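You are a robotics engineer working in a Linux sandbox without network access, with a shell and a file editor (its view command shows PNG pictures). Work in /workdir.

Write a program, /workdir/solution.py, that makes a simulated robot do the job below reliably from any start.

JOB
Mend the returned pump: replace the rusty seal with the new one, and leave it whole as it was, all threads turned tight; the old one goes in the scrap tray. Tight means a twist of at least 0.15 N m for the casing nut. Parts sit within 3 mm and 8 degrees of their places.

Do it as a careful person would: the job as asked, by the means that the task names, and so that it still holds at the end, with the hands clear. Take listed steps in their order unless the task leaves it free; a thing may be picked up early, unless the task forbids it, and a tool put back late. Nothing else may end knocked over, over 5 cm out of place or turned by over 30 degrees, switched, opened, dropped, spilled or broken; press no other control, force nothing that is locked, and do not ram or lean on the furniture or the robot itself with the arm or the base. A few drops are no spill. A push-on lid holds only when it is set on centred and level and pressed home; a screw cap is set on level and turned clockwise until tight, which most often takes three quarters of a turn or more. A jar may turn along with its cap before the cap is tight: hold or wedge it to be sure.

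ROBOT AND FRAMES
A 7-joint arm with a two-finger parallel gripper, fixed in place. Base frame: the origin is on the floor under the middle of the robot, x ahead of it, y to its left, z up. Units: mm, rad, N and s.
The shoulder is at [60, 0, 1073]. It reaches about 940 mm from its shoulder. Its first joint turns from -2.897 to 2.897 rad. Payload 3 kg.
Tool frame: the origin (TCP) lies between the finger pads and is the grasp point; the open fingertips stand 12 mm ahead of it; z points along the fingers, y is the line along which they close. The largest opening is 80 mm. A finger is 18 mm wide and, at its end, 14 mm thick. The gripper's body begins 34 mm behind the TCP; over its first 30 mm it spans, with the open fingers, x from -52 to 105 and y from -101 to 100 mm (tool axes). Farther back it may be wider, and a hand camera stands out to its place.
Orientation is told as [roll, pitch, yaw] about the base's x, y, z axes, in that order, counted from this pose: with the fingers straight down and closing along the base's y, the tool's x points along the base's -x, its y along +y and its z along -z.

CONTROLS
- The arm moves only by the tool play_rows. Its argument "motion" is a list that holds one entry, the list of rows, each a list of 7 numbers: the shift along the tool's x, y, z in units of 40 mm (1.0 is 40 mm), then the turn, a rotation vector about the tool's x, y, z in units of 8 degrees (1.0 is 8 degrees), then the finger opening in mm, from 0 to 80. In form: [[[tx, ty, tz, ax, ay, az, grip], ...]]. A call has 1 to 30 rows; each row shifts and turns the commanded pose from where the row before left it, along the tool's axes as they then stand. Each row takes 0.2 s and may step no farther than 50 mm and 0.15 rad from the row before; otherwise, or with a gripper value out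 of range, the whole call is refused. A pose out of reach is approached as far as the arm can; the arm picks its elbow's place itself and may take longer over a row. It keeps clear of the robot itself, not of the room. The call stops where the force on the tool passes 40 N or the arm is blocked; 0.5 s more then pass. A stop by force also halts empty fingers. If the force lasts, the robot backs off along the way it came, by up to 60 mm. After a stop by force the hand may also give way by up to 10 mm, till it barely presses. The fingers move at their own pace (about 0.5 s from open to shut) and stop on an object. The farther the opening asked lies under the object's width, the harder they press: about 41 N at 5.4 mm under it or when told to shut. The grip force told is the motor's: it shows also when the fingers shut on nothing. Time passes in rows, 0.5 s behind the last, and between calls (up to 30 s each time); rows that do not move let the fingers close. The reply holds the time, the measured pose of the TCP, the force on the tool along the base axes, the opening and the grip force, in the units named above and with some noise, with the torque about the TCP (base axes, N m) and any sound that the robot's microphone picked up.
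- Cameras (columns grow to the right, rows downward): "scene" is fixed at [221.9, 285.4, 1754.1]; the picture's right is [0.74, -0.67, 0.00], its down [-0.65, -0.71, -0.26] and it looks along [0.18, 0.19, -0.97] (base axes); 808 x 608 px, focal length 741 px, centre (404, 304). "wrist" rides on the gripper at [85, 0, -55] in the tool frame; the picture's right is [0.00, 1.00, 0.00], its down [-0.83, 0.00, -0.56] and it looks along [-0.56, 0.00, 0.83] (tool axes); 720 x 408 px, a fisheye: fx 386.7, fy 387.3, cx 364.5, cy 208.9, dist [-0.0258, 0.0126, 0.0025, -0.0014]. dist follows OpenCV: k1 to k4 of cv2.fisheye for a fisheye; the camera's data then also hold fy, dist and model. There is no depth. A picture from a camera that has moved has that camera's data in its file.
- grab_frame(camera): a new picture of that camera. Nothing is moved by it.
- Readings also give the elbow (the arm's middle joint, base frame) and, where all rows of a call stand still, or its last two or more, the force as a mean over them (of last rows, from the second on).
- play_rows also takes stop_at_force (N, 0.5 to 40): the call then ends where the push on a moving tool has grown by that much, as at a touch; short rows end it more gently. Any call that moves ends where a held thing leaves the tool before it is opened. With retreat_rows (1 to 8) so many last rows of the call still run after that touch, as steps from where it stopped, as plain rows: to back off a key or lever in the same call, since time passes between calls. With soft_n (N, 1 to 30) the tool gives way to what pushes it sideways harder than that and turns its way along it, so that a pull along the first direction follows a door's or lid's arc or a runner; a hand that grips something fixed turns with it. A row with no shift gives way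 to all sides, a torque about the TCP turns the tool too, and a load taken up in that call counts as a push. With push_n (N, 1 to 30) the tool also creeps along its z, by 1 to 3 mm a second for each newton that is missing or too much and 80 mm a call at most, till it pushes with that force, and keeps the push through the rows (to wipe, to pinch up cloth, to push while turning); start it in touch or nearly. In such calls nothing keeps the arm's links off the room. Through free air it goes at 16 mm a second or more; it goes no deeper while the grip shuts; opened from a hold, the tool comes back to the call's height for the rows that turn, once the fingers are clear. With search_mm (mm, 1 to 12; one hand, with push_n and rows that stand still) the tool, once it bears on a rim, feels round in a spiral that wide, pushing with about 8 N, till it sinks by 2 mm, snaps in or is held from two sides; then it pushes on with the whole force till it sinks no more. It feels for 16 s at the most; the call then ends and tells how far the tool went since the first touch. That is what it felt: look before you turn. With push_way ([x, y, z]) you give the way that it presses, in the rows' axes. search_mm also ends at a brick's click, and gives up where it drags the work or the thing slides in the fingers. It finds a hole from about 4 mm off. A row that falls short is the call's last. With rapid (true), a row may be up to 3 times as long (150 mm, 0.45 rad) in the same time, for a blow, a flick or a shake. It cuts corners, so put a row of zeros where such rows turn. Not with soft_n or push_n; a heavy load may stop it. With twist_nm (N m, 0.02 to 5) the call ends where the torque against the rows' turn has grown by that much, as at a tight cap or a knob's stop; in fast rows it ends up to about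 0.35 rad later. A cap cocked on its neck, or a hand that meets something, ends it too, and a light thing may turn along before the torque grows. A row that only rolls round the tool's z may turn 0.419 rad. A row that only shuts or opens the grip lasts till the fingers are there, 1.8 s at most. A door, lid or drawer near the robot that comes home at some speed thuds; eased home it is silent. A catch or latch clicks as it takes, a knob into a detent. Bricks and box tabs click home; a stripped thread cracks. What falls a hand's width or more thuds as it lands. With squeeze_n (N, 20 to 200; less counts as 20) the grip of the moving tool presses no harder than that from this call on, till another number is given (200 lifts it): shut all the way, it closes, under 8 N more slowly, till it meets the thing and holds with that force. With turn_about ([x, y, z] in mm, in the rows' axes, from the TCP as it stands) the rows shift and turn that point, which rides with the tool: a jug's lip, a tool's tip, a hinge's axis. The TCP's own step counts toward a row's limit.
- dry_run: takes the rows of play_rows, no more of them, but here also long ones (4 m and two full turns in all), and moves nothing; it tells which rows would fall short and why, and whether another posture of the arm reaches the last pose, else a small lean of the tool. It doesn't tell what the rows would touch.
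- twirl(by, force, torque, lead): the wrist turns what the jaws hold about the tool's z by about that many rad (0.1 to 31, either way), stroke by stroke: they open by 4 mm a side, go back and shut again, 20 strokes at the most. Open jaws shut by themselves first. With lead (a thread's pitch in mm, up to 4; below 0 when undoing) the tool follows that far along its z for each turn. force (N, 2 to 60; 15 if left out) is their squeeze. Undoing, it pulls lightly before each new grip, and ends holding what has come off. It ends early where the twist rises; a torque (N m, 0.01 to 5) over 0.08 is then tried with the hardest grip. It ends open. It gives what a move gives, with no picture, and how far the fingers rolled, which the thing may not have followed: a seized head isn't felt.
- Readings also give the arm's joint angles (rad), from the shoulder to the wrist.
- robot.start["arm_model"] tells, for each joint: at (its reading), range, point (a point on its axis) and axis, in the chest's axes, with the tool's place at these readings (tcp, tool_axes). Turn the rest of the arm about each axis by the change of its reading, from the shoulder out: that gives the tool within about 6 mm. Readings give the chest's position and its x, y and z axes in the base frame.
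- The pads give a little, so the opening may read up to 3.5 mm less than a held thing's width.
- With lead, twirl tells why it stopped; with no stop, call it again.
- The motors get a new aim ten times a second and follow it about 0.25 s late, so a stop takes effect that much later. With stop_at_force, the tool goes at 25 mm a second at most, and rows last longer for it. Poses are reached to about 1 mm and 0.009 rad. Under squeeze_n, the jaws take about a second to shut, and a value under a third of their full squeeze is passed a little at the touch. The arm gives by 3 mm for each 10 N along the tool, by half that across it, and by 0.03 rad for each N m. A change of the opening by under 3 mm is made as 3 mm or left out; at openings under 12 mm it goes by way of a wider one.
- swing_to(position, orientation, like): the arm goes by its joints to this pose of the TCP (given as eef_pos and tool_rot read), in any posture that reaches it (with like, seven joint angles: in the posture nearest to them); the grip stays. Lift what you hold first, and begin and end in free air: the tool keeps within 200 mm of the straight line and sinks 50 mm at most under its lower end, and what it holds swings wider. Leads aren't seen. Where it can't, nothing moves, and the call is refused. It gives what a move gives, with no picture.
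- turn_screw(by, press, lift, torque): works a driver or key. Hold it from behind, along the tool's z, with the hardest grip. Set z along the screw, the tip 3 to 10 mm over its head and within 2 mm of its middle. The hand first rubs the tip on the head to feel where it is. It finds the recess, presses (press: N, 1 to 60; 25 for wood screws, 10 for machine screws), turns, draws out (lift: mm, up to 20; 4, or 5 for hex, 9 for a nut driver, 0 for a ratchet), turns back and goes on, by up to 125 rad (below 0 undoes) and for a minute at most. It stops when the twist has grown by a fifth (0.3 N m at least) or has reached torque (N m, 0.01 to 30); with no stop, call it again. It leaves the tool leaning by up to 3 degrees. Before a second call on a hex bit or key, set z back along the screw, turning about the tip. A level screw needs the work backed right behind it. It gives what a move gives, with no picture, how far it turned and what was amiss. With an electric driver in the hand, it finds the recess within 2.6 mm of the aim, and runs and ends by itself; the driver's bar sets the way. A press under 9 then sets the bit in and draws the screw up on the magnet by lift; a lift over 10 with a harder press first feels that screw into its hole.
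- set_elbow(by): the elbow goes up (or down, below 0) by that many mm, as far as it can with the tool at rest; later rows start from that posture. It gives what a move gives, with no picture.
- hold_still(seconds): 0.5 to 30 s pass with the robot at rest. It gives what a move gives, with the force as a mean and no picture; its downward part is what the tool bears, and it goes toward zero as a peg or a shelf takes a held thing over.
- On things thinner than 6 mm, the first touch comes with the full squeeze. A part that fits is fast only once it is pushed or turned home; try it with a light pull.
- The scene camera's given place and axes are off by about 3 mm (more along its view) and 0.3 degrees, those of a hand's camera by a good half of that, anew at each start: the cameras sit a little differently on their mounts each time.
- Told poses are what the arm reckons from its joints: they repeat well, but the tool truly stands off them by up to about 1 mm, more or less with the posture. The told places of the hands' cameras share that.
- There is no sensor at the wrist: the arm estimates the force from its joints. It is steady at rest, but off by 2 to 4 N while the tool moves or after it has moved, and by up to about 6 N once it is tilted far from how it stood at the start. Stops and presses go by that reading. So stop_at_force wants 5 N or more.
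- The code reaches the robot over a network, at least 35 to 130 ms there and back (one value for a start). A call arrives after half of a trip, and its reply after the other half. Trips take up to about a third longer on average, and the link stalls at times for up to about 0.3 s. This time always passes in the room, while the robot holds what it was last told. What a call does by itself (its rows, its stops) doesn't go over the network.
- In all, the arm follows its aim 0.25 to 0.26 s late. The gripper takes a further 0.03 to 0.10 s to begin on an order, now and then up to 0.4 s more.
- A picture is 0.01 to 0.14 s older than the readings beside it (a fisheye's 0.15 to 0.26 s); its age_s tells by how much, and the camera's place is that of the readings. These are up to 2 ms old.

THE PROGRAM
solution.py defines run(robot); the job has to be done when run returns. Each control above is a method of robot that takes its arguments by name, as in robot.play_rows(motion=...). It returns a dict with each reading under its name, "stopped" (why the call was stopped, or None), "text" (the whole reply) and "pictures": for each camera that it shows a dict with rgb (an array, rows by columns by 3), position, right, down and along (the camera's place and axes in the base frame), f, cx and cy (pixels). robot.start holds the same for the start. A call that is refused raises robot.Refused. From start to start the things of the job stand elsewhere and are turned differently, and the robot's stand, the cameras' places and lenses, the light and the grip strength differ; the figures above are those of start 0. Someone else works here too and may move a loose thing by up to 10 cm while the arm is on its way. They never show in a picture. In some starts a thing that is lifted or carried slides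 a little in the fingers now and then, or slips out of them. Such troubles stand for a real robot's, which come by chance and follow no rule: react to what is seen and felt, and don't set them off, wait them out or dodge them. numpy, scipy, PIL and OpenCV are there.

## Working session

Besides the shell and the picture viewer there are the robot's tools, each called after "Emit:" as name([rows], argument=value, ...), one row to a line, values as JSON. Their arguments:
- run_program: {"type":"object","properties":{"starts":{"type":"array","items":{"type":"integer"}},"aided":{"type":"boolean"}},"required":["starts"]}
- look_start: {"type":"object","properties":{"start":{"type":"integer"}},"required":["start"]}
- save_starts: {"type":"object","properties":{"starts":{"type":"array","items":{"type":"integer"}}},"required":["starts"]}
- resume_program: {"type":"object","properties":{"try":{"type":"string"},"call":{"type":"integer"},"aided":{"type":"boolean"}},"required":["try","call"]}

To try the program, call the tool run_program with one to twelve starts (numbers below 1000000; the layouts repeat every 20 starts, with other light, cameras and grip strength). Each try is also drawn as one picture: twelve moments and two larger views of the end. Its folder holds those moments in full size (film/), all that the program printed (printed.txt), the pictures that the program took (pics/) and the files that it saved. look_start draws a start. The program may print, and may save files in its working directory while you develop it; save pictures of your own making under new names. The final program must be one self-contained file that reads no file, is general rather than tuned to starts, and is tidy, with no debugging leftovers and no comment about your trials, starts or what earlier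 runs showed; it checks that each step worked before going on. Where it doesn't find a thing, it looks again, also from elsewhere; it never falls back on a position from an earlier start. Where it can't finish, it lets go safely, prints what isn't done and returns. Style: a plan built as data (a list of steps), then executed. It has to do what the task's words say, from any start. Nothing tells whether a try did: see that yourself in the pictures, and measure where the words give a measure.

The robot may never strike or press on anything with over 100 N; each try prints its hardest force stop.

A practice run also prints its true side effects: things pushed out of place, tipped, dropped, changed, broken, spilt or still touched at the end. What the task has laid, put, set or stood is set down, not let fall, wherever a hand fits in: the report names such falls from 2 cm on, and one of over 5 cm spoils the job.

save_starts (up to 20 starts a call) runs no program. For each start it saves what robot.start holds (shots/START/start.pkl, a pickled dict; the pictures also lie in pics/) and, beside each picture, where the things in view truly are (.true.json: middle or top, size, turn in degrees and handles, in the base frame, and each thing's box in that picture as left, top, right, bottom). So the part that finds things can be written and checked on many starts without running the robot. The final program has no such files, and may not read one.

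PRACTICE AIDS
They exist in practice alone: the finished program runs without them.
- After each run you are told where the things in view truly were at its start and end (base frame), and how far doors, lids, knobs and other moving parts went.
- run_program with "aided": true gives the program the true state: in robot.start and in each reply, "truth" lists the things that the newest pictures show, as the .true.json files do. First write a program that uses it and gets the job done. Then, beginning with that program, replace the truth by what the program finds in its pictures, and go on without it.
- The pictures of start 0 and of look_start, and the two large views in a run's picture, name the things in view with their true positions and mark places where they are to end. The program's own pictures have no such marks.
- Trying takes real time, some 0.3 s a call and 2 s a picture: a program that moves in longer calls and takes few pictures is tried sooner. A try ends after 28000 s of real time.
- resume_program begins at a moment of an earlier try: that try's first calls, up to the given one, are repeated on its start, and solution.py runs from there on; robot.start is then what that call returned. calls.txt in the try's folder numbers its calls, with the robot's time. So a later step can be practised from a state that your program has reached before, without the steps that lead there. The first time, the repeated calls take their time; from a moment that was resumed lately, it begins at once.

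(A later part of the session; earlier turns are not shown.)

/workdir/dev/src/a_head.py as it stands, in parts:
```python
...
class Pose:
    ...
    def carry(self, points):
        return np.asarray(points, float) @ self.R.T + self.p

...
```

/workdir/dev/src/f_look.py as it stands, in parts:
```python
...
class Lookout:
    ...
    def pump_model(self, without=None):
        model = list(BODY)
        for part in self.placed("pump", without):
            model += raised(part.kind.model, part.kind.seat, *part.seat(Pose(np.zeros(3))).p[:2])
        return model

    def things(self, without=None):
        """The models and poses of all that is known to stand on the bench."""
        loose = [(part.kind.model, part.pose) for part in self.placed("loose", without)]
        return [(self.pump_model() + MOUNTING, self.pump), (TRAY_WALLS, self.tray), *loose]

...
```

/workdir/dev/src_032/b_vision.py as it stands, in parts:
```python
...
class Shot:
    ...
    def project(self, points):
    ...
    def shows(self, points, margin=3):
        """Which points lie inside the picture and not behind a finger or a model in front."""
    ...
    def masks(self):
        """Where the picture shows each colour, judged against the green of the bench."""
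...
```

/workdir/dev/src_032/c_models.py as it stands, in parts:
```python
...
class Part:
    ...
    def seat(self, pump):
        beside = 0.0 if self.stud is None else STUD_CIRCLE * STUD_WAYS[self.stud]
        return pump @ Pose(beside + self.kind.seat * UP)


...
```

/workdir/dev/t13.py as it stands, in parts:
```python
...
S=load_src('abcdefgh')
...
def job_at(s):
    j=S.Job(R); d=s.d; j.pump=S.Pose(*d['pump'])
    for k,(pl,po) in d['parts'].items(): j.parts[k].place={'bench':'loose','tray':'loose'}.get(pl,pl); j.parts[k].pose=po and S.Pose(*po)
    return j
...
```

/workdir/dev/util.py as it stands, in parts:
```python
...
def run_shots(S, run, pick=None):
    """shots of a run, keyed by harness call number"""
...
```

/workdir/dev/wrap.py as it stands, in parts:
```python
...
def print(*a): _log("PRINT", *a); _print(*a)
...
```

```bash
cd /workdir/dev && sed -n '455,683p' ../runs/032_start43/log.txt | grep "<identify\|<examine\|PRINT\|FIT examine" | cut -c1-170; grep -B9 "<identify=1.00 clip" ../runs/032_start43/log.txt | cut -c1-150 | head -40; echo; grep -h -B0 "<identify=1.00 clip" ../runs/0[23]*/log.txt | cut -c1-140
```

```text
PRINT fit_on_shaft clip: the part slipped out of the fingers
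 <identify=1.00 clip loose [371.78,403.66,755.52] tilt90.1 | impeller clip:[449,265,746]/y-45/t0 returned pump:[452,396,818]/y-45/t0
  FIT examine pics[430] p[374.46,405.66,755.52] d[0.78,0.1,-0.0] yaw40.27 tilt90.1 met0.44 
 <examine=1.00 clip loose [374.46,405.66,755.52] tilt90.1 | impeller clip:[449,265,746]/y-45/t0 returned pump:[452,396,818]/y-45/t0
PRINT fit_on_shaft clip: the jaws shut to 0.0 mm instead of 11 mm
 <identify=1.00 clip loose [371.34,403.49,755.05] tilt91.3 | impeller clip:[449,265,746]/y-45/t0 returned pump:[452,396,818]/y-45/t0
  FIT examine pics[455] p[370.52,403.71,755.07] d[-0.63,-0.29,0.02] yaw51.13 tilt91.3 met0.32 
 <examine=0.00 clip loose [371.34,403.49,755.05] tilt91.3 | impeller clip:[449,265,746]/y-45/t0 returned pump:[452,396,818]/y-45/t0
 <identify=1.00 clip loose [372.14,402.8,756.22] tilt92.7 | impeller clip:[449,265,746]/y-45/t0 returned pump:[452,396,818]/y-45/t0
  FIT examine pics[472] p[369.08,403.27,756.18] d[-0.76,-0.73,-0.03] yaw51.64 tilt92.7 met0.23 
 <examine=0.00 clip loose [372.14,402.8,756.22] tilt92.7 | impeller clip:[449,265,746]/y-45/t0 returned pump:[452,396,818]/y-45/t0
 <identify=1.00 clip loose [372.45,403.46,755.91] tilt94.7 | impeller clip:[449,265,746]/y-45/t0 returned pump:[452,396,818]/y-45/t0
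  FIT examine pics[489] p[369.99,403.62,755.89] d[-0.16,-0.34,-0.02] yaw50.83 tilt94.7 met0.26 
 <examine=0.00 clip loose [372.45,403.46,755.91] tilt94.7 | impeller clip:[449,265,746]/y-45/t0 returned pump:[452,396,818]/y-45/t0
 <identify=1.00 clip loose [372.42,403.54,755.89] tilt94.4 | impeller clip:[449,265,746]/y-45/t0 returned pump:[452,396,818]/y-45/t0
  FIT examine pics[506] p[369.84,403.53,755.89] d[-0.29,-0.51,-0.0] yaw51.53 tilt94.4 met0.23 
 <examine=0.00 clip loose [372.42,403.54,755.89] tilt94.4 | impeller clip:[449,265,746]/y-45/t0 returned pump:[452,396,818]/y-45/t0
 <identify=1.00 clip loose [372.66,403.55,756.23] tilt95.0 | impeller clip:[449,265,746]/y-45/t0 returned pump:[452,396,818]/y-45/t0
  FIT examine pics[523] p[369.95,403.6,756.21] d[-0.41,-0.45,-0.02] yaw51.02 tilt95.0 met0.26 
 <examine=0.00 clip loose [372.66,403.55,756.23] tilt95.0 | impeller clip:[449,265,746]/y-45/t0 returned pump:[452,396,818]/y-45/t0
 <identify=1.00 clip loose [372.4,403.15,756.26] tilt94.9 | impeller clip:[449,265,746]/y-45/t0 returned pump:[452,396,818]/y-45/t0
  FIT examine pics[540] p[370.13,403.66,756.25] d[0.03,-0.7,-0.02] yaw51.21 tilt94.9 met0.27 
 <examine=0.00 clip loose [372.4,403.15,756.26] tilt94.9 | impeller clip:[449,265,746]/y-45/t0 returned pump:[452,396,818]/y-45/t0
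 <identify=1.00 clip loose [372.46,403.6,756.11] tilt94.6 | impeller clip:[449,265,746]/y-45/t0 returned pump:[452,396,818]/y-45/t0
  FIT examine pics[557] p[369.33,405.44,756.12] d[-0.13,-0.06,0.01] yaw47.86 tilt94.6 met0.19 
 <examine=0.00 clip loose [372.46,403.6,756.11] tilt94.6 | impeller clip:[449,265,746]/y-45/t0 returned pump:[452,396,818]/y-45/t0
 <identify=0.00 clip lost [372.46,403.6,756.11] tilt94.6 | impeller clip:[449,265,746]/y-45/t0 returned pump:[452,396,818]/y-45/t0
 <identify=0.00 clip lost [372.46,403.6,756.11] tilt94.6 | impeller clip:[449,265,746]/y-45/t0 returned pump:[452,396,818]/y-45/t0
 <identify=1.00 clip loose [524.18,393.3,755.58] tilt97.2 | impeller clip:[449,265,746]/y-45/t0 returned pump:[452,396,818]/y-45/t0
  FIT examine pics[597] p[531.52,398.63,755.59] d[-0.16,-0.07,0.01] yaw46.89 tilt97.2 met0.36 
 <examine=1.00 clip loose [531.52,398.63,755.59] tilt97.2 | impeller clip:[449,265,746]/y-45/t0 returned pump:[452,396,818]/y-45/t0
PRINT fit_on_shaft clip: the hand did not get to its place
  #416 rows3 {'stop_at_force': 10} t737.0 p[332.9,335.0,823.0] a[-0.4,0.6,0.0] r[0.002,-0.005,1.569] F[-0.5,-0.2,1.6] m0.2 w80.0/0.0 q[-0.06,0.83,-0.2
  #419 rows3  t739.6 p[333.1,334.7,948.9] a[-0.1,0.1,-0.5] r[0.001,0.002,1.571] F[-1.2,-1.6,-0.7] m0.05 w80.0/0.1 q[-0.19,1.11,-0.99] e1385  
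  #420 rows9  t742.0 p[332.9,335.2,948.8] a[-0.4,0.8,-0.6] r[0.002,0.002,0.517] F[-0.8,-0.3,-0.2] m0.05 w80.0/0.0 q[-0.36,1.28,-0.09] e1366  
  #421 rows3 {'stop_at_force': 10} t747.6 p[333.7,334.8,823.3] a[0.4,0.4,0.3] r[0.002,0.002,0.522] F[0.3,-1.1,0.8] m0.07 w80.0/0.1 q[-1.07,2.09,-0.26]
  FIT lying_pose pics[418, 423] p[373.18,392.57,746.75] d[1.62,1.41,0.06] yaw-0.00 tilt0.2 met0.25 
  FIT lying_pose pics[418, 423] p[371.78,403.66,755.52] d[-0.59,0.1,-0.06] yaw45.14 tilt90.1 met0.41 
  FIT lying_pose pics[418, 423] p[375.64,387.92,755.21] d[-0.18,-0.58,-0.37] yaw-107.93 tilt90.0 met0.20 
  FIT lying_pose pics[418, 423] p[371.43,402.71,756.11] d[1.16,1.52,0.52] yaw50.24 tilt92.1 met0.33 
  FIT lying_pose pics[418, 423] p[373.43,392.8,758.05] d[0.66,0.43,0.07] yaw-179.98 tilt178.3 met0.19 
 <identify=1.00 clip loose [371.78,403.66,755.52] tilt90.1 | impeller clip:[449,265,746]/y-45/t0 returned pump:[452,396,818]/y-45/t0
--
  #442 rows3 {'stop_at_force': 10} t788.4 p[328.0,338.8,823.1] a[-0.4,0.1,0.1] r[0.004,-0.002,1.573] F[0.9,-1.6,0.6] m0.11 w80.0/0.1 q[2.81,-2.05,-0.0
  #445 rows3  t790.8 p[328.1,338.2,949.3] a[-0.2,-0.5,-0.0] r[0.004,-0.004,1.573] F[0.8,0.6,-0.4] m0.03 w80.0/0.1 q[2.19,-1.32,-0.16] e1355  
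  #446 rows9  t793.1 p[327.8,339.3,949.6] a[-0.6,0.6,0.2] r[0.001,0.0,0.522] F[-0.5,-0.2,1.8] m0.04 w80.0/0.0 q[2.04,-1.17,0.73] e1380  
  #447 rows3 {'stop_at_force': 10} t798.7 p[327.8,339.0,822.9] a[-0.6,0.3,-0.1] r[0.002,0.0,0.526] F[-0.1,-0.2,1.2] m0.14 w80.0/0.1 q[2.86,-2.1,1.0] e
  FIT lying_pose pics[444, 449] p[373.44,393.58,746.37] d[1.73,1.03,-0.31] yaw0.02 tilt2.2 met0.28 
  FIT lying_pose pics[444, 449] p[363.33,395.99,754.5] d[0.42,0.64,-1.09] yaw46.75 tilt88.5 met0.31 
  FIT lying_pose pics[444, 449] p[371.34,403.49,755.05] d[0.93,0.92,-0.54] yaw51.61 tilt91.3 met0.35 
  FIT lying_pose pics[444, 449] p[374.79,388.45,755.2] d[0.03,-0.24,-0.39] yaw-110.83 tilt87.7 met0.22 
  FIT lying_pose pics[444, 449] p[373.08,393.81,758.02] d[1.37,1.26,0.03] yaw-179.90 tilt178.0 met0.23 
 <identify=1.00 clip loose [371.34,403.49,755.05] tilt91.3 | impeller clip:[449,265,746]/y-45/t0 returned pump:[452,396,818]/y-45/t0
--
  #459 rows3 {'stop_at_force': 10} t818.7 p[350.8,368.5,822.8] a[-0.1,-0.0,-0.2] r[0.0,-0.002,0.784] F[0.4,0.1,2.0] m0.13 w79.7/0.1 q[2.82,-2.02,0.84]
  #462 rows3  t821.1 p[351.4,368.0,949.3] a[0.5,-0.5,-0.0] r[0.0,-0.003,0.784] F[0.1,-0.9,-1.3] m0.0 w79.7/0.1 q[2.41,-1.5,0.69] e1333  
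  #463 rows9  t823.5 p[326.5,337.4,949.5] a[0.3,0.3,0.2] r[0.004,0.004,1.838] F[0.1,0.4,1.1] m0.08 w79.7/0.1 q[2.31,-1.4,-0.22] e1288  
  #464 rows3 {'stop_at_force': 10} t829.1 p[325.7,337.3,822.6] a[-0.5,0.2,-0.4] r[0.002,0.002,1.834] F[-0.5,0.9,1.2] m0.14 w79.7/0.1 q[2.59,-1.85,-0.0
  FIT lying_pose pics[461, 466] p[373.69,392.77,747.07] d[0.76,0.45,0.38] yaw0.01 tilt2.6 met0.30 
  FIT lying_pose pics[461, 466] p[372.14,402.8,756.22] d[-0.39,-0.72,0.63] yaw45.72 tilt92.7 met0.42 
  FIT lying_pose pics[461, 466] p[380.22,394.82,755.65] d[-0.3,-0.71,0.06] yaw-137.82 tilt87.5 met0.35 
  FIT lying_pose pics[461, 466] p[365.89,396.06,755.16] d[-0.61,0.03,-0.42] yaw43.06 tilt90.1 met0.32 
  FIT lying_pose pics[461, 466] p[371.93,396.34,757.11] d[0.21,-0.79,-0.87] yaw-179.97 tilt177.5 met0.17 
 <identify=1.00 clip loose [372.14,402.8,756.22] tilt92.7 | impeller clip:[449,265,746]/y-45/t0 returned pump:[452,396,818]/y-45/t0
--
  #476 rows3 {'stop_at_force': 10} t850.0 p[351.2,367.8,822.9] a[-0.0,0.4,-0.1] r[0.001,0.002,0.787] F[-0.7,0.2,1.4] m0.25 w80.0/0.1 q[2.68,-1.87,0.94
  #479 rows3  t852.4 p[352.1,367.5,949.4] a[0.9,-0.0,0.1] r[0.001,0.0,0.787] F[0.9,-0.3,-1.2] m0.05 w80.0/0.0 q[2.45,-1.49,0.82] e1279  
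  #480 rows9  t854.7 p[326.1,336.8,949.2] a[-0.3,0.7,-0.2] r[-0.002,-0.002,1.827] F[2.1,0.7,0.4] m0.22 w80.0/0.1 q[2.36,-1.4,-0.13] e1235  
  #481 rows3 {'stop_at_force': 10} t860.4 p[325.9,335.9,823.0] a[-0.5,-0.2,0.0] r[0.0,-0.002,1.833] F[-0.9,0.4,1.2] m0.02 w80.0/0.1 q[2.52,-1.78,-0.04
  FIT lying_pose pics[478, 483] p[373.71,392.99,747.14] d[1.64,0.63,0.46] yaw0.01 tilt2.4 met0.31 
  FIT lying_pose pics[478, 483] p[372.45,403.46,755.91] d[-0.43,-0.09,0.33] yaw47.37 tilt94.7 met0.45 
  FIT lying_pose pics[478, 483] p[380.05,395.11,755.46] d[-0.82,-0.45,-0.12] yaw-137.95 tilt85.2 met0.40 

 <identify=1.00 clip loose [431.63,665.6,749.99] tilt179.7 | impeller clip:[431,667,746]/y34/t0 returned pump:[381,467,818]/y-45/t0
--
 <identify=1.00 clip loose [541.7,320.8,752.72] tilt90.5 | returned pump:[346,431,818]/y-45/t0
--
 <identify=1.00 clip loose [486.87,597.58,752.31] tilt89.3 | returned pump:[417,502,818]/y-46/t0
--
 <identify=1.00 clip loose [416.65,430.99,868.74] tilt179.6 | impeller clip:[417,431,864]/y-44/t0 returned pump:[417,431,818]/y-45/t0
--
 <identify=1.00 clip loose [722.09,149.32,748.25] tilt88.2 | impeller clip:[717,146,749]/y-48/t90
--
 <identify=1.00 clip loose [393.39,593.14,752.44] tilt176.6 | impeller clip:[347,431,932]/y-45/t0 returned pump:[347,431,818]/y-45/t0
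--
 <identify=1.00 clip loose [398.68,600.71,749.45] tilt91.1 | impeller clip:[393,601,749]/y90/t90 returned pump:[347,431,818]/y-45/t0
--
 <identify=1.00 clip loose [393.88,602.14,739.8] tilt0.0 | impeller clip:[394,602,746]/y-175/t0 returned pump:[347,431,818]/y-45/t0
--
 <identify=1.00 clip loose [396.09,602.31,740.56] tilt0.0 | impeller clip:[396,603,746]/y-176/t0 returned pump:[347,431,818]/y-45/t0
--
 <identify=1.00 clip loose [350.44,635.35,739.59] tilt0.0 | impeller clip:[350,636,746]/y0/t0 returned pump:[417,502,818]/y-45/t0
--
 <identify=1.00 clip loose [526.64,321.73,739.89] tilt0.0 | impeller clip:[526,323,746]/y-44/t0 returned pump:[453,396,818]/y-45/t0
--
 <identify=1.00 clip loose [342.62,429.5,740.09] tilt0.0 | impeller clip:[342,429,746]/y-127/t0 returned pump:[452,396,818]/y-44/t0
--
 <identify=1.00 clip loose [342.48,429.63,740.36] tilt0.0 | impeller clip:[342,430,746]/y-126/t0 returned pump:[452,396,818]/y-44/t0
--
 <identify=1.00 clip loose [492.51,428.2,739.82] tilt0.0 | impeller clip:[492,428,746]/y17/t0 returned pump:[417,503,818]/y-44/t0
--
 <identify=1.00 clip loose [494.14,427.45,739.74] tilt0.0 | impeller clip:[494,427,746]/y17/t0 returned pump:[417,503,818]/y-44/t0
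--
 <identify=1.00 clip loose [311.32,538.96,739.96] tilt0.0 | impeller clip:[312,539,746]/y-165/t0 returned pump:[417,431,818]/y-45/t0
--
 <identify=1.00 clip loose [408.14,566.14,740.33] tilt0.0 | impeller clip:[408,566,746]/y-145/t0 returned pump:[382,467,818]/y-45/t0
--
 <identify=1.00 clip loose [405.18,614.2,740.43] tilt0.0 | impeller clip:[405,614,746]/y-171/t0 returned pump:[382,467,818]/y-45/t0
--
 <identify=1.00 clip loose [371.78,403.66,755.52] tilt90.1 | impeller clip:[449,265,746]/y-45/t0 returned pump:[452,396,818]/y-45/t0
--
 <identify=1.00 clip loose [371.34,403.49,755.05] tilt91.3 | impeller clip:[449,265,746]/y-45/t0 returned pump:[452,396,818]/y-45/t0
--
 <identify=1.00 clip loose [372.14,402.8,756.22] tilt92.7 | impeller clip:[449,265,746]/y-45/t0 returned pump:[452,396,818]/y-45/t0
--
 <identify=1.00 clip loose [372.45,403.46,755.91] tilt94.7 | impeller clip:[449,265,746]/y-45/t0 returned pump:[452,396,818]/y-45/t0
--
 <identify=1.00 clip loose [372.42,403.54,755.89] tilt94.4 | impeller clip:[449,265,746]/y-45/t0 returned pump:[452,396,818]/y-45/t0
--
 <identify=1.00 clip loose [372.66,403.55,756.23] tilt95.0 | impeller clip:[449,265,746]/y-45/t0 returned pump:[452,396,818]/y-45/t0
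--
 <identify=1.00 clip loose [372.4,403.15,756.26] tilt94.9 | impeller clip:[449,265,746]/y-45/t0 returned pump:[452,396,818]/y-45/t0
--
 <identify=1.00 clip loose [372.46,403.6,756.11] tilt94.6 | impeller clip:[449,265,746]/y-45/t0 returned pump:[452,396,818]/y-45/t0
--
 <identify=1.00 clip loose [524.18,393.3,755.58] tilt97.2 | impeller clip:[449,265,746]/y-45/t0 returned pump:[452,396,818]/y-45/t0
--
 <identify=1.00 clip loose [504.95,352.55,739.34] tilt0.0 | impeller clip:[506,353,746]/y45/t0 returned pump:[382,467,818]/y-45/t0
--
 <identify=1.00 clip loose [429.8,614.27,740.15] tilt0.0 | impeller clip:[430,614,746]/y-1/t0 returned pump:[558,432,818]/y-45/t0
```

```bash
cd /workdir/dev && cat t18.py t19.py view.py; sed -n 1,60p lib.py
```

```text
"""offline: lying_pose on all identify events"""
from t13 import *
import re,time
NM={"nut": "casing nut", "cover": "casing cover", "clip": "impeller clip", "impeller": "vaned impeller"}
def events(pat):
    for f in sorted(glob.glob(f'/workdir/runs/{pat}/log.txt')):
        L=open(f).read().split('\n'); seen=set()
        for i,l in enumerate(L):
            if l.startswith(' <identify') and 'FIT lying_pose' in L[i-1]:
                name=re.match(r' <identify\S* (nut \d|rusty seal|new seal|\w+)',l).group(1)
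                pics=eval(re.search(r'pics(\[.*?\])',L[i-1]).group(1)); p=np.array(eval(re.search(r' p(\[.*?\])',L[i-1]).group(1)))
                yield f.split('/')[-2],name,pics,p,'=1' in l.split()[0]
if __name__=='__main__':
  only=sys.argv[2].split(',') if len(sys.argv)>2 else None
  done=set(); rng=np.random.default_rng(0)
  for run,name,pics,p,ok in events(sys.argv[1]):
    if only and not any(o in name for o in only) or not pics: continue
    shots,meta=run_shots(S,run,set(pics)); shots=[shots[n] for n in pics]
    T=[t for s in shots for t in (s.truth or []) if t['name']==NM.get(name.split()[0],name)]
    j=job_at(shots[0]); kind=j.parts[name].kind; j.parts[name].place='lost'
    st=[v for v in meta['states'].values() if v['tray']]; j.tray=S.Pose(*st[-1]['tray'])
    perched=S.apart(p,j.pump.p)<48
    t=min(T,key=lambda t:S.apart(t['centre'],p)) if T else None
    there=t is not None and S.apart(t['centre'],j.pump.p if perched else p)<(45 if perched else 30) and (t['centre'][2]>820)==perched
    key=(run,name,tuple(np.round(np.array(t['centre'])/4)) if there else (perched,ok))
    if key in done or name=='new seal' and pics[0]<50 or 'FAST' in os.environ and perched and pics[0]>720: continue
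    done.add(key)
    spot=j.pump.p if perched else np.array(t['centre'])+rng.normal(size=3)*4 if there else p
    for s in shots: s.in_front=j.things()
    t0=time.time(); pose,met=S.lying_pose(shots,kind,j.floor_at(spot),perched); mid=pose.carry(kind.height/2*S.UP)
    def cov(s):
        pts=pose.carry(kind.core); v=s.shows(pts)
        return f"{S.fit([s],kind.model,pose,(0.01,0,0,0,0,0),reaches=(1.5,))[1]:.2f}/"+(f"{s.sample(s.masks[kind.colours[0]],pts[None])[0][v].mean():.2f}" if v.sum()>10 else '-')
    print(*map(cov,shots),run[:3],run[9:],name,pics[0],'PERCH'*perched,f"met{met:.2f} tilt{np.degrees(pose.tilt):.0f}",'overlaps'*bool(j.overlaps(kind,pose)),'YES' if S.believable(shots,kind,pose,met) else 'no',f"| true t{t.get('tilt')} err{np.round(mid-t['centre']).astype(int)}" if there else '| ABSENT',f'{time.time()-t0:.0f}s',flush=True)
"""offline: grasp_for / landing at saved moments: run:call:part"""
from t13 import *
import time
def full_job(run,n):
    shots,meta=run_shots(S,run,set()); d=[d for d in meta['shots'] if d['n']>=n][0]
    class s: pass
    s.d=d; j=job_at(s); st=[v for k,v in meta['states'].items() if v['tray'] and k<=n][-1]; j.tray=S.Pose(*st['tray'])
    j.bench=S.BenchMap(st['bench'][0]); b=np.unpackbits(st['bench'][1]); k=int(len(b)**.5); j.bench.bare=np.pad(b.reshape(k,k),(len(j.bench.bare)-k)//2).astype(bool)
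    j.arm.aim=S.Pose(d['p'],d['R']); return j
def show(j,name):
    p=j.parts[name]; t0=time.time(); g=j.grasp_for(p)
    if g is None: print(name,'NO ROOM'); return
    h,w=g; print(name,np.round(p.pose.p),f'tilt{np.degrees(p.pose.tilt):.0f} -> hand',np.round(h.p),f'yaw{S.hand_yaw(h):.2f} lean{np.pi-h.tilt:.2f} w{w:.0f} gap{j.room(p).gap_of_hand(h,S.opening_for(w)):.1f} {time.time()-t0:.1f}s')
    j.arm.aim=h; j.held=p; p.place='hand'; p.pose=h.inverse()@p.pose; j.arm.state=dict(j.arm.state,grip_width=w); t0=time.time()
    spots=[j.floor_at(j.tray.carry((x,y,0))) for x,y in S.product((0,15,-15,30,-30),(0,12,-12))] if name=='rusty seal' else j.free_spots(p)
    l,fall=j.landing_at(spots); print('   landing',np.round(l.p),f'lean{np.pi-l.tilt:.2f} part tilt{np.degrees((l@p.pose).tilt):.0f} fall{fall:.1f} {time.time()-t0:.1f}s')
if __name__=='__main__':
    for run,n,name,pose in (('028_start14',235,'rusty seal',S.Pose(np.array([538,717,740.]))),('028_start19',347,'rusty seal',S.Pose(np.array([547,402,740.]))),('028_start18',180,'nut 3',None),('028_start10',150,'rusty seal',0)):
        j=full_job(run,n)
        if pose==0: pose=S.Pose(S.at_height(j.pump.p+np.array([-150,0,0]),740))
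        if pose: j.parts[name].pose=pose
        j.parts[name].place='loose'; show(j,name)
    for run,pics,perched,spot in (('028_start0',(240,),False,(534,453,0)),('028_start12',(396,),True,0),('028_start12',(596,),True,0)):
        j=full_job(run,pics[0]); shots,meta=run_shots(S,run,set(range(pics[0],pics[0]+9))); shots=list(shots.values())[:2]
        for s in shots: s.in_front=[(j.pump_model(),j.pump)]
        pose,met=S.lying_pose(shots,S.IMPELLER,j.floor_at(j.pump.p if perched else np.array(spot,float)),perched); print(met,S.believable(shots,S.IMPELLER,pose,met))
        j.parts['impeller'].pose=pose; j.parts['impeller'].place='loose'; show(j,'impeller')
"""view.py run:n[,n..] ... -> sheet of pictures"""
from util import *
S=load_src('abcd')
ims=[];labels=[]
for a in sys.argv[1:]:
    run,ns=a.split(':'); meta=pickle.load(open(f'/workdir/runs/{run}/meta.pkl','rb')); alln=[d['n'] for d in meta['shots']]
    want=[]
    for n in ns.split(','):
        k=int(n.split('+')[1]) if '+' in n else 0
        want.append([m for m in alln if m>=int(n.split('+')[0])][k])
    sh,_=run_shots(S,run,set(want))
    for n in want: ims.append(cv2.resize(sh[n].picture['rgb'][...,::-1],(720,408))); labels.append(f'{run} {n}')
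sheet(ims,2,'o.png',labels)
import numpy as np, cv2, pickle, time
from scipy.spatial.transform import Rotation as Rot
LOG=open("log.txt","w")
DOWN = np.diag([-1.0, 1.0, -1.0])
def rot_of(rpy): return Rot.from_euler('xyz', rpy).as_matrix() @ DOWN
def rpy_of(R): return Rot.from_matrix(R @ DOWN).as_euler('xyz')
def down(yaw, tilt=0.0):
    return rot_of([0,0,yaw]) @ Rot.from_euler('y', tilt).as_matrix()
class Arm:
    def __init__(s, robot):
        s.r = robot; s.last = robot.start; s.grip = 80.0; s.n=0
        s.truth = robot.start.get('truth'); s.sync()
    def sync(s): s.cp, s.cR = s.p, s.R; s.var=1.0
    def fuse(s):
        k=s.var/(s.var+1.0); s.var=s.var*(1-k)+0.05
        s.cp=s.cp+k*(s.p-s.cp); s.cR=s.cR@Rot.from_rotvec(k*Rot.from_matrix(s.cR.T@s.R).as_rotvec()).as_matrix()
    def fly(s,p,R=None,grip=None,n=1):
        R=down(yaw_of(s.cR)) if R is None else R
        for i in range(n):
            s.move(p,R,grip); s.fuse()
            if np.linalg.norm(s.p-p)<0.5: break
    @property
    def p(s): return np.array(s.last['eef_pos'], float)
    @property
    def R(s): return rot_of(s.last['tool_rot'])
    def call(s, name, **kw):
        t0=time.time()
        r = getattr(s.r, name)(**kw)
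        if 'eef_pos' in r: s.last = r
        if r.get('truth'): s.truth = r['truth']
        s.n+=1
        LOG.write(" ".join(map(str,("#",s.n,name,{k:v for k,v in kw.items() if k!='motion'}, 'rows', len(kw['motion'][0]) if 'motion' in kw else '', '%.1fs'%(time.time()-t0), list(r.get("pictures",{}) or {}))))+"\n")
        tx=' | '.join(l for l in r['text'].split('\n') if not l.startswith(('chest','elbow','joints allow')))
        for x,y in (('tool_rot','rot'),('grip_width','w'),('grip_force','gf'),('joint angles','q'),('eef_pos','p'),('moment','m'),(', ',' ')): tx=tx.replace(x,y)
        LOG.write("     "+tx+"\n"); LOG.flush()
        return r
    def rows(s, p, R, grip, step=45.0, turn=0.14, p0=None, R0=None):
        p0 = s.p if p0 is None else p0; R0 = s.R if R0 is None else R0
        rv = Rot.from_matrix(R0.T @ R).as_rotvec(); d = np.asarray(p, float) - p0
        n = int(max(1, np.ceil(np.linalg.norm(d)/step), np.ceil(np.linalg.norm(rv)/turn)))
        out = []
        for i in range(n):
            Ri = R0 @ Rot.from_rotvec(rv*i/n).as_matrix()
            out.append([*(Ri.T @ d / n / 40.0), *(rv / n / np.radians(8)), grip])
        return [[float(v) for v in r] for r in out]
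    def move(s, p, R=None, grip=None, step=45.0, **kw):
        R = s.cR if R is None else R
        if grip is not None: s.grip = grip
        rows = s.rows(p, R, s.grip, step, p0=s.cp, R0=s.cR)
        s.cp, s.cR = np.array(p,float), R
        for i in range(0, len(rows), 30):
            r = s.call('play_rows', motion=[rows[i:i+30]], **kw)
            if r['stopped']: break
        if r['stopped'] or 'push_n' in kw or 'soft_n' in kw: s.sync()
        return r
    def jaws(s, grip, n=1, **kw):
        s.grip = grip
        return s.call('play_rows', motion=[[[0,0,0,0,0,0,grip]]*n], **kw)
    def snap(s, name, cam='wrist'):
        r = s.call('grab_frame', camera=cam)
```

```bash
cd /workdir/dev && grep -n -B7 "<identify=1.00 clip" ../runs/032_start{40,45,47,50,54,56}/log.txt | grep "FIT\|identify" | cut -c1-160 | head -20; python3 view.py 032_start43:418,423,430,401 && echo ok
```

```text
../runs/032_start40/log.txt-399-  FIT lying_pose pics[359, 364] p[408.14,566.14,740.33] d[0.05,0.26,-0.21] yaw0.02 tilt1.8 met0.68 
../runs/032_start40/log.txt-400-  FIT lying_pose pics[359, 364] p[411.84,572.16,747.82] d[0.93,1.39,-1.61] yaw-19.81 tilt94.9 met0.40 
../runs/032_start40/log.txt-401-  FIT lying_pose pics[359, 364] p[412.49,570.45,747.16] d[0.41,0.57,-2.27] yaw-37.92 tilt88.6 met0.35 
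../runs/032_start40/log.txt-402-  FIT lying_pose pics[359, 364] p[411.27,572.23,748.22] d[1.72,0.89,-1.21] yaw-13.67 tilt94.6 met0.39 
../runs/032_start40/log.txt-403-  FIT lying_pose pics[359, 364] p[408.48,566.1,751.6] d[0.4,0.22,-0.24] yaw-179.98 tilt178.5 met0.49 
../runs/032_start40/log.txt:404: <identify=1.00 clip loose [408.14,566.14,740.33] tilt0.0 | impeller clip:[408,566,746]/y-145/t0 returned pump:[382,467,818]/y-4
../runs/032_start40/log.txt-434-  FIT lying_pose pics[389, 394] p[405.18,614.2,740.43] d[-0.27,0.29,-0.11] yaw0.00 tilt1.0 met0.90 
../runs/032_start40/log.txt-435-  FIT lying_pose pics[389, 394] p[403.26,618.19,747.26] d[0.64,0.59,-2.18] yaw22.89 tilt85.0 met0.52 
../runs/032_start40/log.txt-436-  FIT lying_pose pics[389, 394] p[407.97,617.98,746.87] d[-0.31,0.38,-2.56] yaw-36.73 tilt85.0 met0.54 
../runs/032_start40/log.txt-437-  FIT lying_pose pics[389, 394] p[404.01,617.64,748.11] d[-1.45,0.48,-1.33] yaw14.91 tilt84.4 met0.51 
../runs/032_start40/log.txt-438-  FIT lying_pose pics[389, 394] p[405.35,614.05,751.71] d[-0.1,0.14,-0.12] yaw-180.00 tilt178.8 met0.64 
../runs/032_start40/log.txt:439: <identify=1.00 clip loose [405.18,614.2,740.43] tilt0.0 | impeller clip:[405,614,746]/y-171/t0 returned pump:[382,467,818]/y-45
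../runs/032_start47/log.txt-580-  FIT lying_pose pics[501, 506] p[504.95,352.55,739.34] d[0.01,0.37,-0.18] yaw0.01 tilt1.0 met0.80 
../runs/032_start47/log.txt-581-  FIT lying_pose pics[501, 506] p[505.34,356.6,746.62] d[-1.06,0.16,-1.8] yaw-8.56 tilt84.2 met0.46 
../runs/032_start47/log.txt-582-  FIT lying_pose pics[501, 506] p[504.98,357.14,746.15] d[0.04,1.7,-2.27] yaw-2.31 tilt85.7 met0.45 
../runs/032_start47/log.txt-583-  FIT lying_pose pics[501, 506] p[504.91,357.56,745.67] d[1.43,2.31,-2.75] yaw-1.41 tilt85.4 met0.46 
../runs/032_start47/log.txt-584-  FIT lying_pose pics[501, 506] p[505.11,352.46,750.62] d[0.17,0.27,-0.21] yaw-179.99 tilt179.0 met0.57 
../runs/032_start47/log.txt:585: <identify=1.00 clip loose [504.95,352.55,739.34] tilt0.0 | impeller clip:[506,353,746]/y45/t0 returned pump:[382,467,818]/y-45/
../runs/032_start50/log.txt-490-  FIT lying_pose pics[426, 431] p[429.8,614.27,740.15] d[-0.62,0.69,-0.43] yaw-0.00 tilt0.4 met0.78 
../runs/032_start50/log.txt-491-  FIT lying_pose pics[426, 431] p[428.26,618.15,747.56] d[-0.69,0.31,-1.92] yaw19.34 tilt86.9 met0.39 
ok
```

View /workdir/dev/o.png

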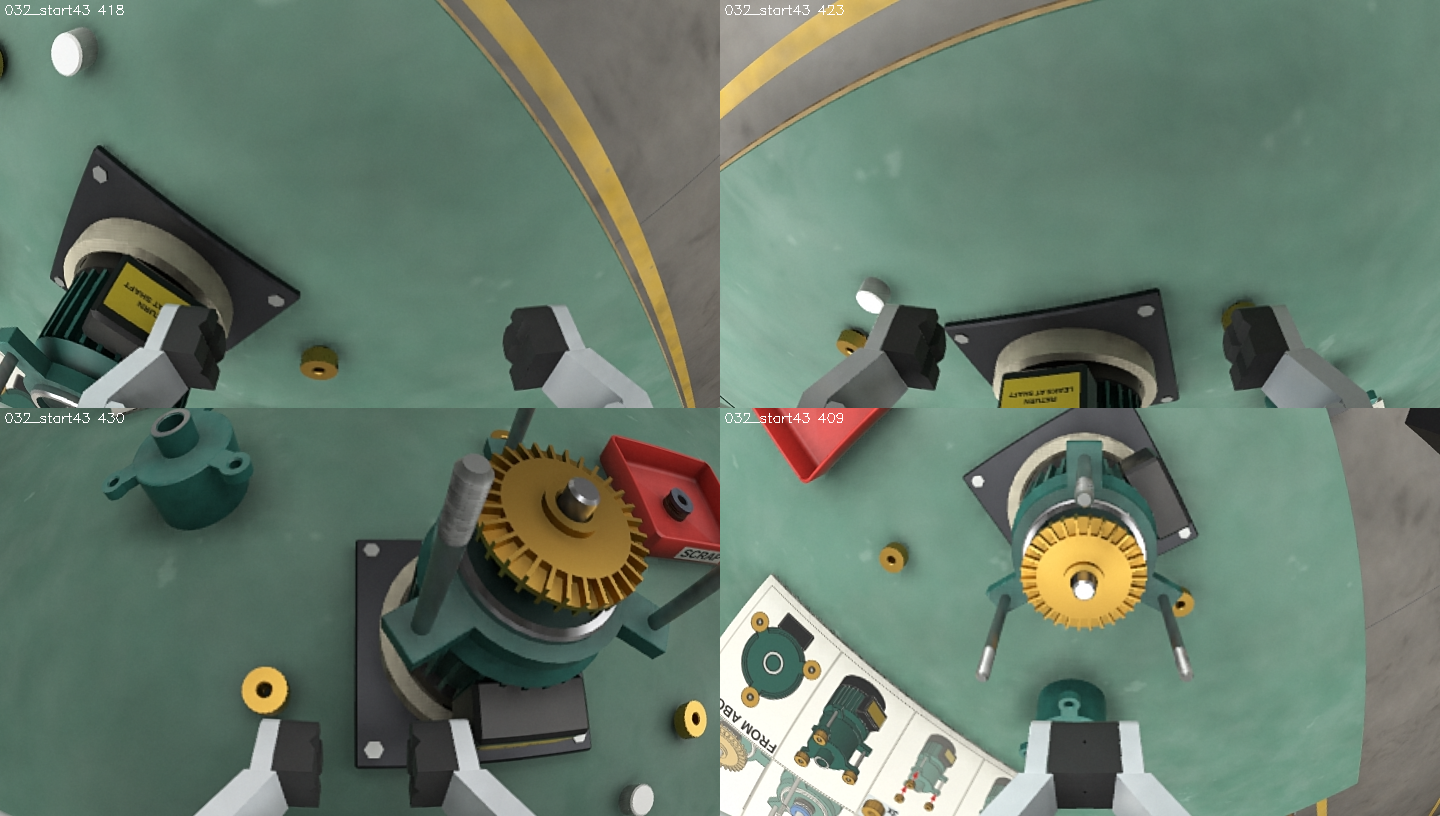

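```bash
cd /workdir/dev && cat util.py | head -60; cat t13.py | head -30; cat > t28.py <<'EOF'
from t13 import *
import glob
for f in sorted(glob.glob('/workdir/runs/032*/meta.pkl')):
    run=f.split('/')[-2]; meta=pickle.load(open(f,'rb'))
    ns={d['n'] for d in meta['shots'] if d['camera']=='wrist' and d['pump'] is not None}
    shots,_=run_shots(S,run,ns); C=[];P=[]
    for n,s in shots.items():
        j=job_at(s); st=[v for v in meta['states'].values() if v['tray']]; j.tray=S.Pose(*st[-1]['tray'])
        rgb=cv2.GaussianBlur(s.rgb,(0,0),0.8)+6; light=rgb.mean(2)/np.median(rgb.mean(2)[s.masks['bench']])
        def samp(pts):
            px=s.project(pts).astype(int); return light[px[:,1],px[:,0]]*s.masks['grey'][px[:,1],px[:,0]]
        c=j.parts['clip']
        if c.place in('loose','pump'):
            pose=c.pose if c.place=='loose' else c.seat(j.pump)
            s.in_front=[(j.pump_model(without=c)+S.MOUNTING,j.pump)]; pts=pose.carry(c.kind.core); pts=pts[s.shows(pts)]
            if len(pts)>30 and j.parts['cover'].place=='loose' and np.linalg.norm(pose.p-s.origin)<230 and 'clip' in s.d['step']: C.append(np.percentile(samp(pts),65))
        s.in_front=j.things(); pts=j.pump.carry([(x,y,6) for x in np.arange(-58,59,4) for y in np.arange(-58,59,4) if min(abs(x),abs(y))<44]); pts=pts[s.shows(pts)]
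        if len(pts)>60 and not any(p.place=='hand' for p in j.parts.values()): P.append(np.median(samp(pts)))
    print(run,'clip',np.round(sorted(C),2),'plate',np.round(np.percentile(P,[10,50,90,100]),2))
EOF
python3 t28.py
```

```text
import pickle, glob, sys, os
def load_src(names):
    g={'__name__':'sol'}
    import types
    m=types.ModuleType('sol'); sys.modules['sol']=m
    src=''.join(open(f).read() for f in sorted(glob.glob('/workdir/dev/src/*.py')) if os.path.basename(f)[0] in names)
    exec(compile(src,'sol','exec'), m.__dict__)
    return m
import numpy as np, cv2
def shot(S, f, mount=np.zeros(6)):
    d=pickle.load(open(f,'rb'))
    wrist=d['pic'].get('model')=='fisheye'
    s=S.Shot(d['pic'], mount, S.Pose(d['p'],d['R']) if wrist else None, d.get('grip',80)); s.truth=d.get('truth'); s.name=f
    return s
def overlay(S, s, items, zoom=3, pad=15, box=None):
    L=[S.Outline(s,m,p) for m,p in items]
    px=np.concatenate([l.pixels for l in L])
    if box is None:
        lo=np.maximum(px.min(0)-pad,0).astype(int); hi=np.minimum(px.max(0)+pad,s.rgb.shape[1::-1]).astype(int)
    else: lo,hi=np.array(box[:2]),np.array(box[2:])
    im=s.picture['rgb'][lo[1]:hi[1],lo[0]:hi[0],::-1]
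    if zoom>20: zoom=zoom/max(im.shape[:2])
    im=cv2.resize(im,None,fx=zoom,fy=zoom,interpolation=cv2.INTER_CUBIC)
    for q in px:
        x,y=(q-lo+0.5)*zoom-0.5; cv2.circle(im,(int(round(x*8)),int(round(y*8))),7,(255,0,255),-1,cv2.LINE_AA,3)
    return im
def sheet(ims, cols, out, labels=None):
    h=max(i.shape[0] for i in ims); w=max(i.shape[1] for i in ims); rows=(len(ims)+cols-1)//cols
    W=np.zeros((rows*h,cols*w,3),np.uint8)
    for k,i in enumerate(ims):
        W[k//cols*h:k//cols*h+i.shape[0],k%cols*w:k%cols*w+i.shape[1]]=i
        if labels: cv2.putText(W,labels[k],(k%cols*w+4,k//cols*h+14),0,0.45,(255,255,255),1)
    cv2.imwrite(out,W)
def tr(truth,name): return [t for t in truth if t['name']==name]
def dims(S, cases, model, reach=3):
    """cases: list of (shot,pose). prints radial / height corrections for each edge of the model"""
    from dataclasses import replace
    groups={}
    for i,d in enumerate(model):
        for e in ('rim','sides','base'):
            if getattr(d,e) is not None: groups.setdefault((d.radius,d.foot,d.top,e,round(np.hypot(d.x,d.y))),[]).append(i)
    for (r,f,t,e,off),idx in groups.items():
        m=_unseen(model)
        for i in idx: m[i]=replace(m[i],**{e:getattr(model[i],e)})
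        A=[];B=[];W=[]
        for s,p in cases:
            try: l=S.Outline(s,m,p)
            except ValueError: continue
            if not len(l.points): continue
            mis,w=l.seek(reach)
            C=np.array([[model[i].x,model[i].y,0] for i in idx]); d=l.points[:,None]-C; d[...,2]=0
            k=np.abs(np.linalg.norm(d,axis=2)-r).argmin(1); out=d[np.arange(len(k)),k]/r
            J=[np.sum((s.project(p.carry(l.points+0.01*v))-l.pixels)*l.normals,1)/0.01 for v in (out,S.UP)]
            A.append(np.array(J).T);B.append(mis);W.append(w)
        if not A: continue
        A,B,W=map(np.concatenate,(A,B,W)); x=np.zeros(2)
        for tol in (3,1.5,1,1,1):
            w=W/(1+((B-A@x)/tol)**2); x=np.linalg.solve(A.T@(w[:,None]*A)+np.eye(2)*1,A.T@(w*B))
        res=B-A@x
        print(f'  r={r} z={f}..{t} off={off} {e:5s} n={len(B)} dr={x[0]:+.2f} dz={x[1]:+.2f} w={W.mean():.2f} in1px={np.mean(W*(np.abs(res)<1))/W.mean():.2f} mad={np.median(np.abs(res)):.2f}')
from util import *
import collections
S=load_src('abcdefgh')
class R: start=dict(grip_width=80,eef_pos=[0,0,0],tool_rot=[0,0,0])
def job_at(s):
    j=S.Job(R); d=s.d; j.pump=S.Pose(*d['pump'])
    for k,(pl,po) in d['parts'].items(): j.parts[k].place={'bench':'loose','tray':'loose'}.get(pl,pl); j.parts[k].pose=po and S.Pose(*po)
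    return j
if __name__=='__main__':
  D=collections.defaultdict(list)
  for run in sorted(glob.glob('/workdir/runs/02[67]_*')):
    run=os.path.basename(run); meta=pickle.load(open(f'/workdir/runs/{run}/meta.pkl','rb'))
    first={}
    for d in meta['shots']:
        if d['step'][0] in('take_off','scrap') and 'nut' not in d['step'][1]: first.setdefault(d['step'][1],d['n'])
    shots,_=run_shots(S,run,set(first.values()))
    order=['cover','clip','impeller','rusty seal']
    for name,n in first.items():
        s=shots[n]; j=job_at(s); j.measure_pump(s); j.look_at_pump=lambda yaw:s
        rec=[]; f=S.fit
        def g(*a,**k):
            r=f(*a,**k); rec.append(r); return r
        S.fit=g
        j.height_on_pump(j.parts[name],0); p,met=rec[-1]; D[name].append((p.p[2]-j.level-j.parts[name].kind.seat,met))
        k=order.index(name)
        if k>0:
            prev=j.parts[order[k-1]]; j.height_on_pump(prev,0); p,met=rec[-1]; D['absent '+prev.name].append((p.p[2]-j.level-prev.kind.seat,met))
        S.fit=f
  for k,v in D.items():
    v=np.array(v); print(k,'h',np.round(v[:,0],1).tolist(),'\n   met',np.round(v[:,1],2).tolist())
032_start40 clip [1.81 1.81 1.91 1.98 1.99] plate [0.41 0.63 0.69 0.74]
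032_start43 clip [0.34 0.34 0.34 0.34 0.34 0.35 0.39 0.47 0.91 1.75 1.91] plate [0.38 0.48 0.68 0.73]
032_start45 clip [1.82 1.84 1.92] plate [0.39 0.66 0.7  0.75]
032_start47 clip [1.76 1.78 1.81 1.89 1.89] plate [0.39 0.65 0.73 0.84]
032_start50 clip [0.   1.79 1.84 1.94] plate [0.41 0.64 0.72 0.83]
032_start51 clip [] plate [0.4  0.61 0.69 0.69]
032_start54 clip [1.74 1.78 1.92] plate [0.4  0.65 0.74 0.85]
032_start56 clip [1.77 1.78 1.91] plate [0.41 0.64 0.73 0.76]
```

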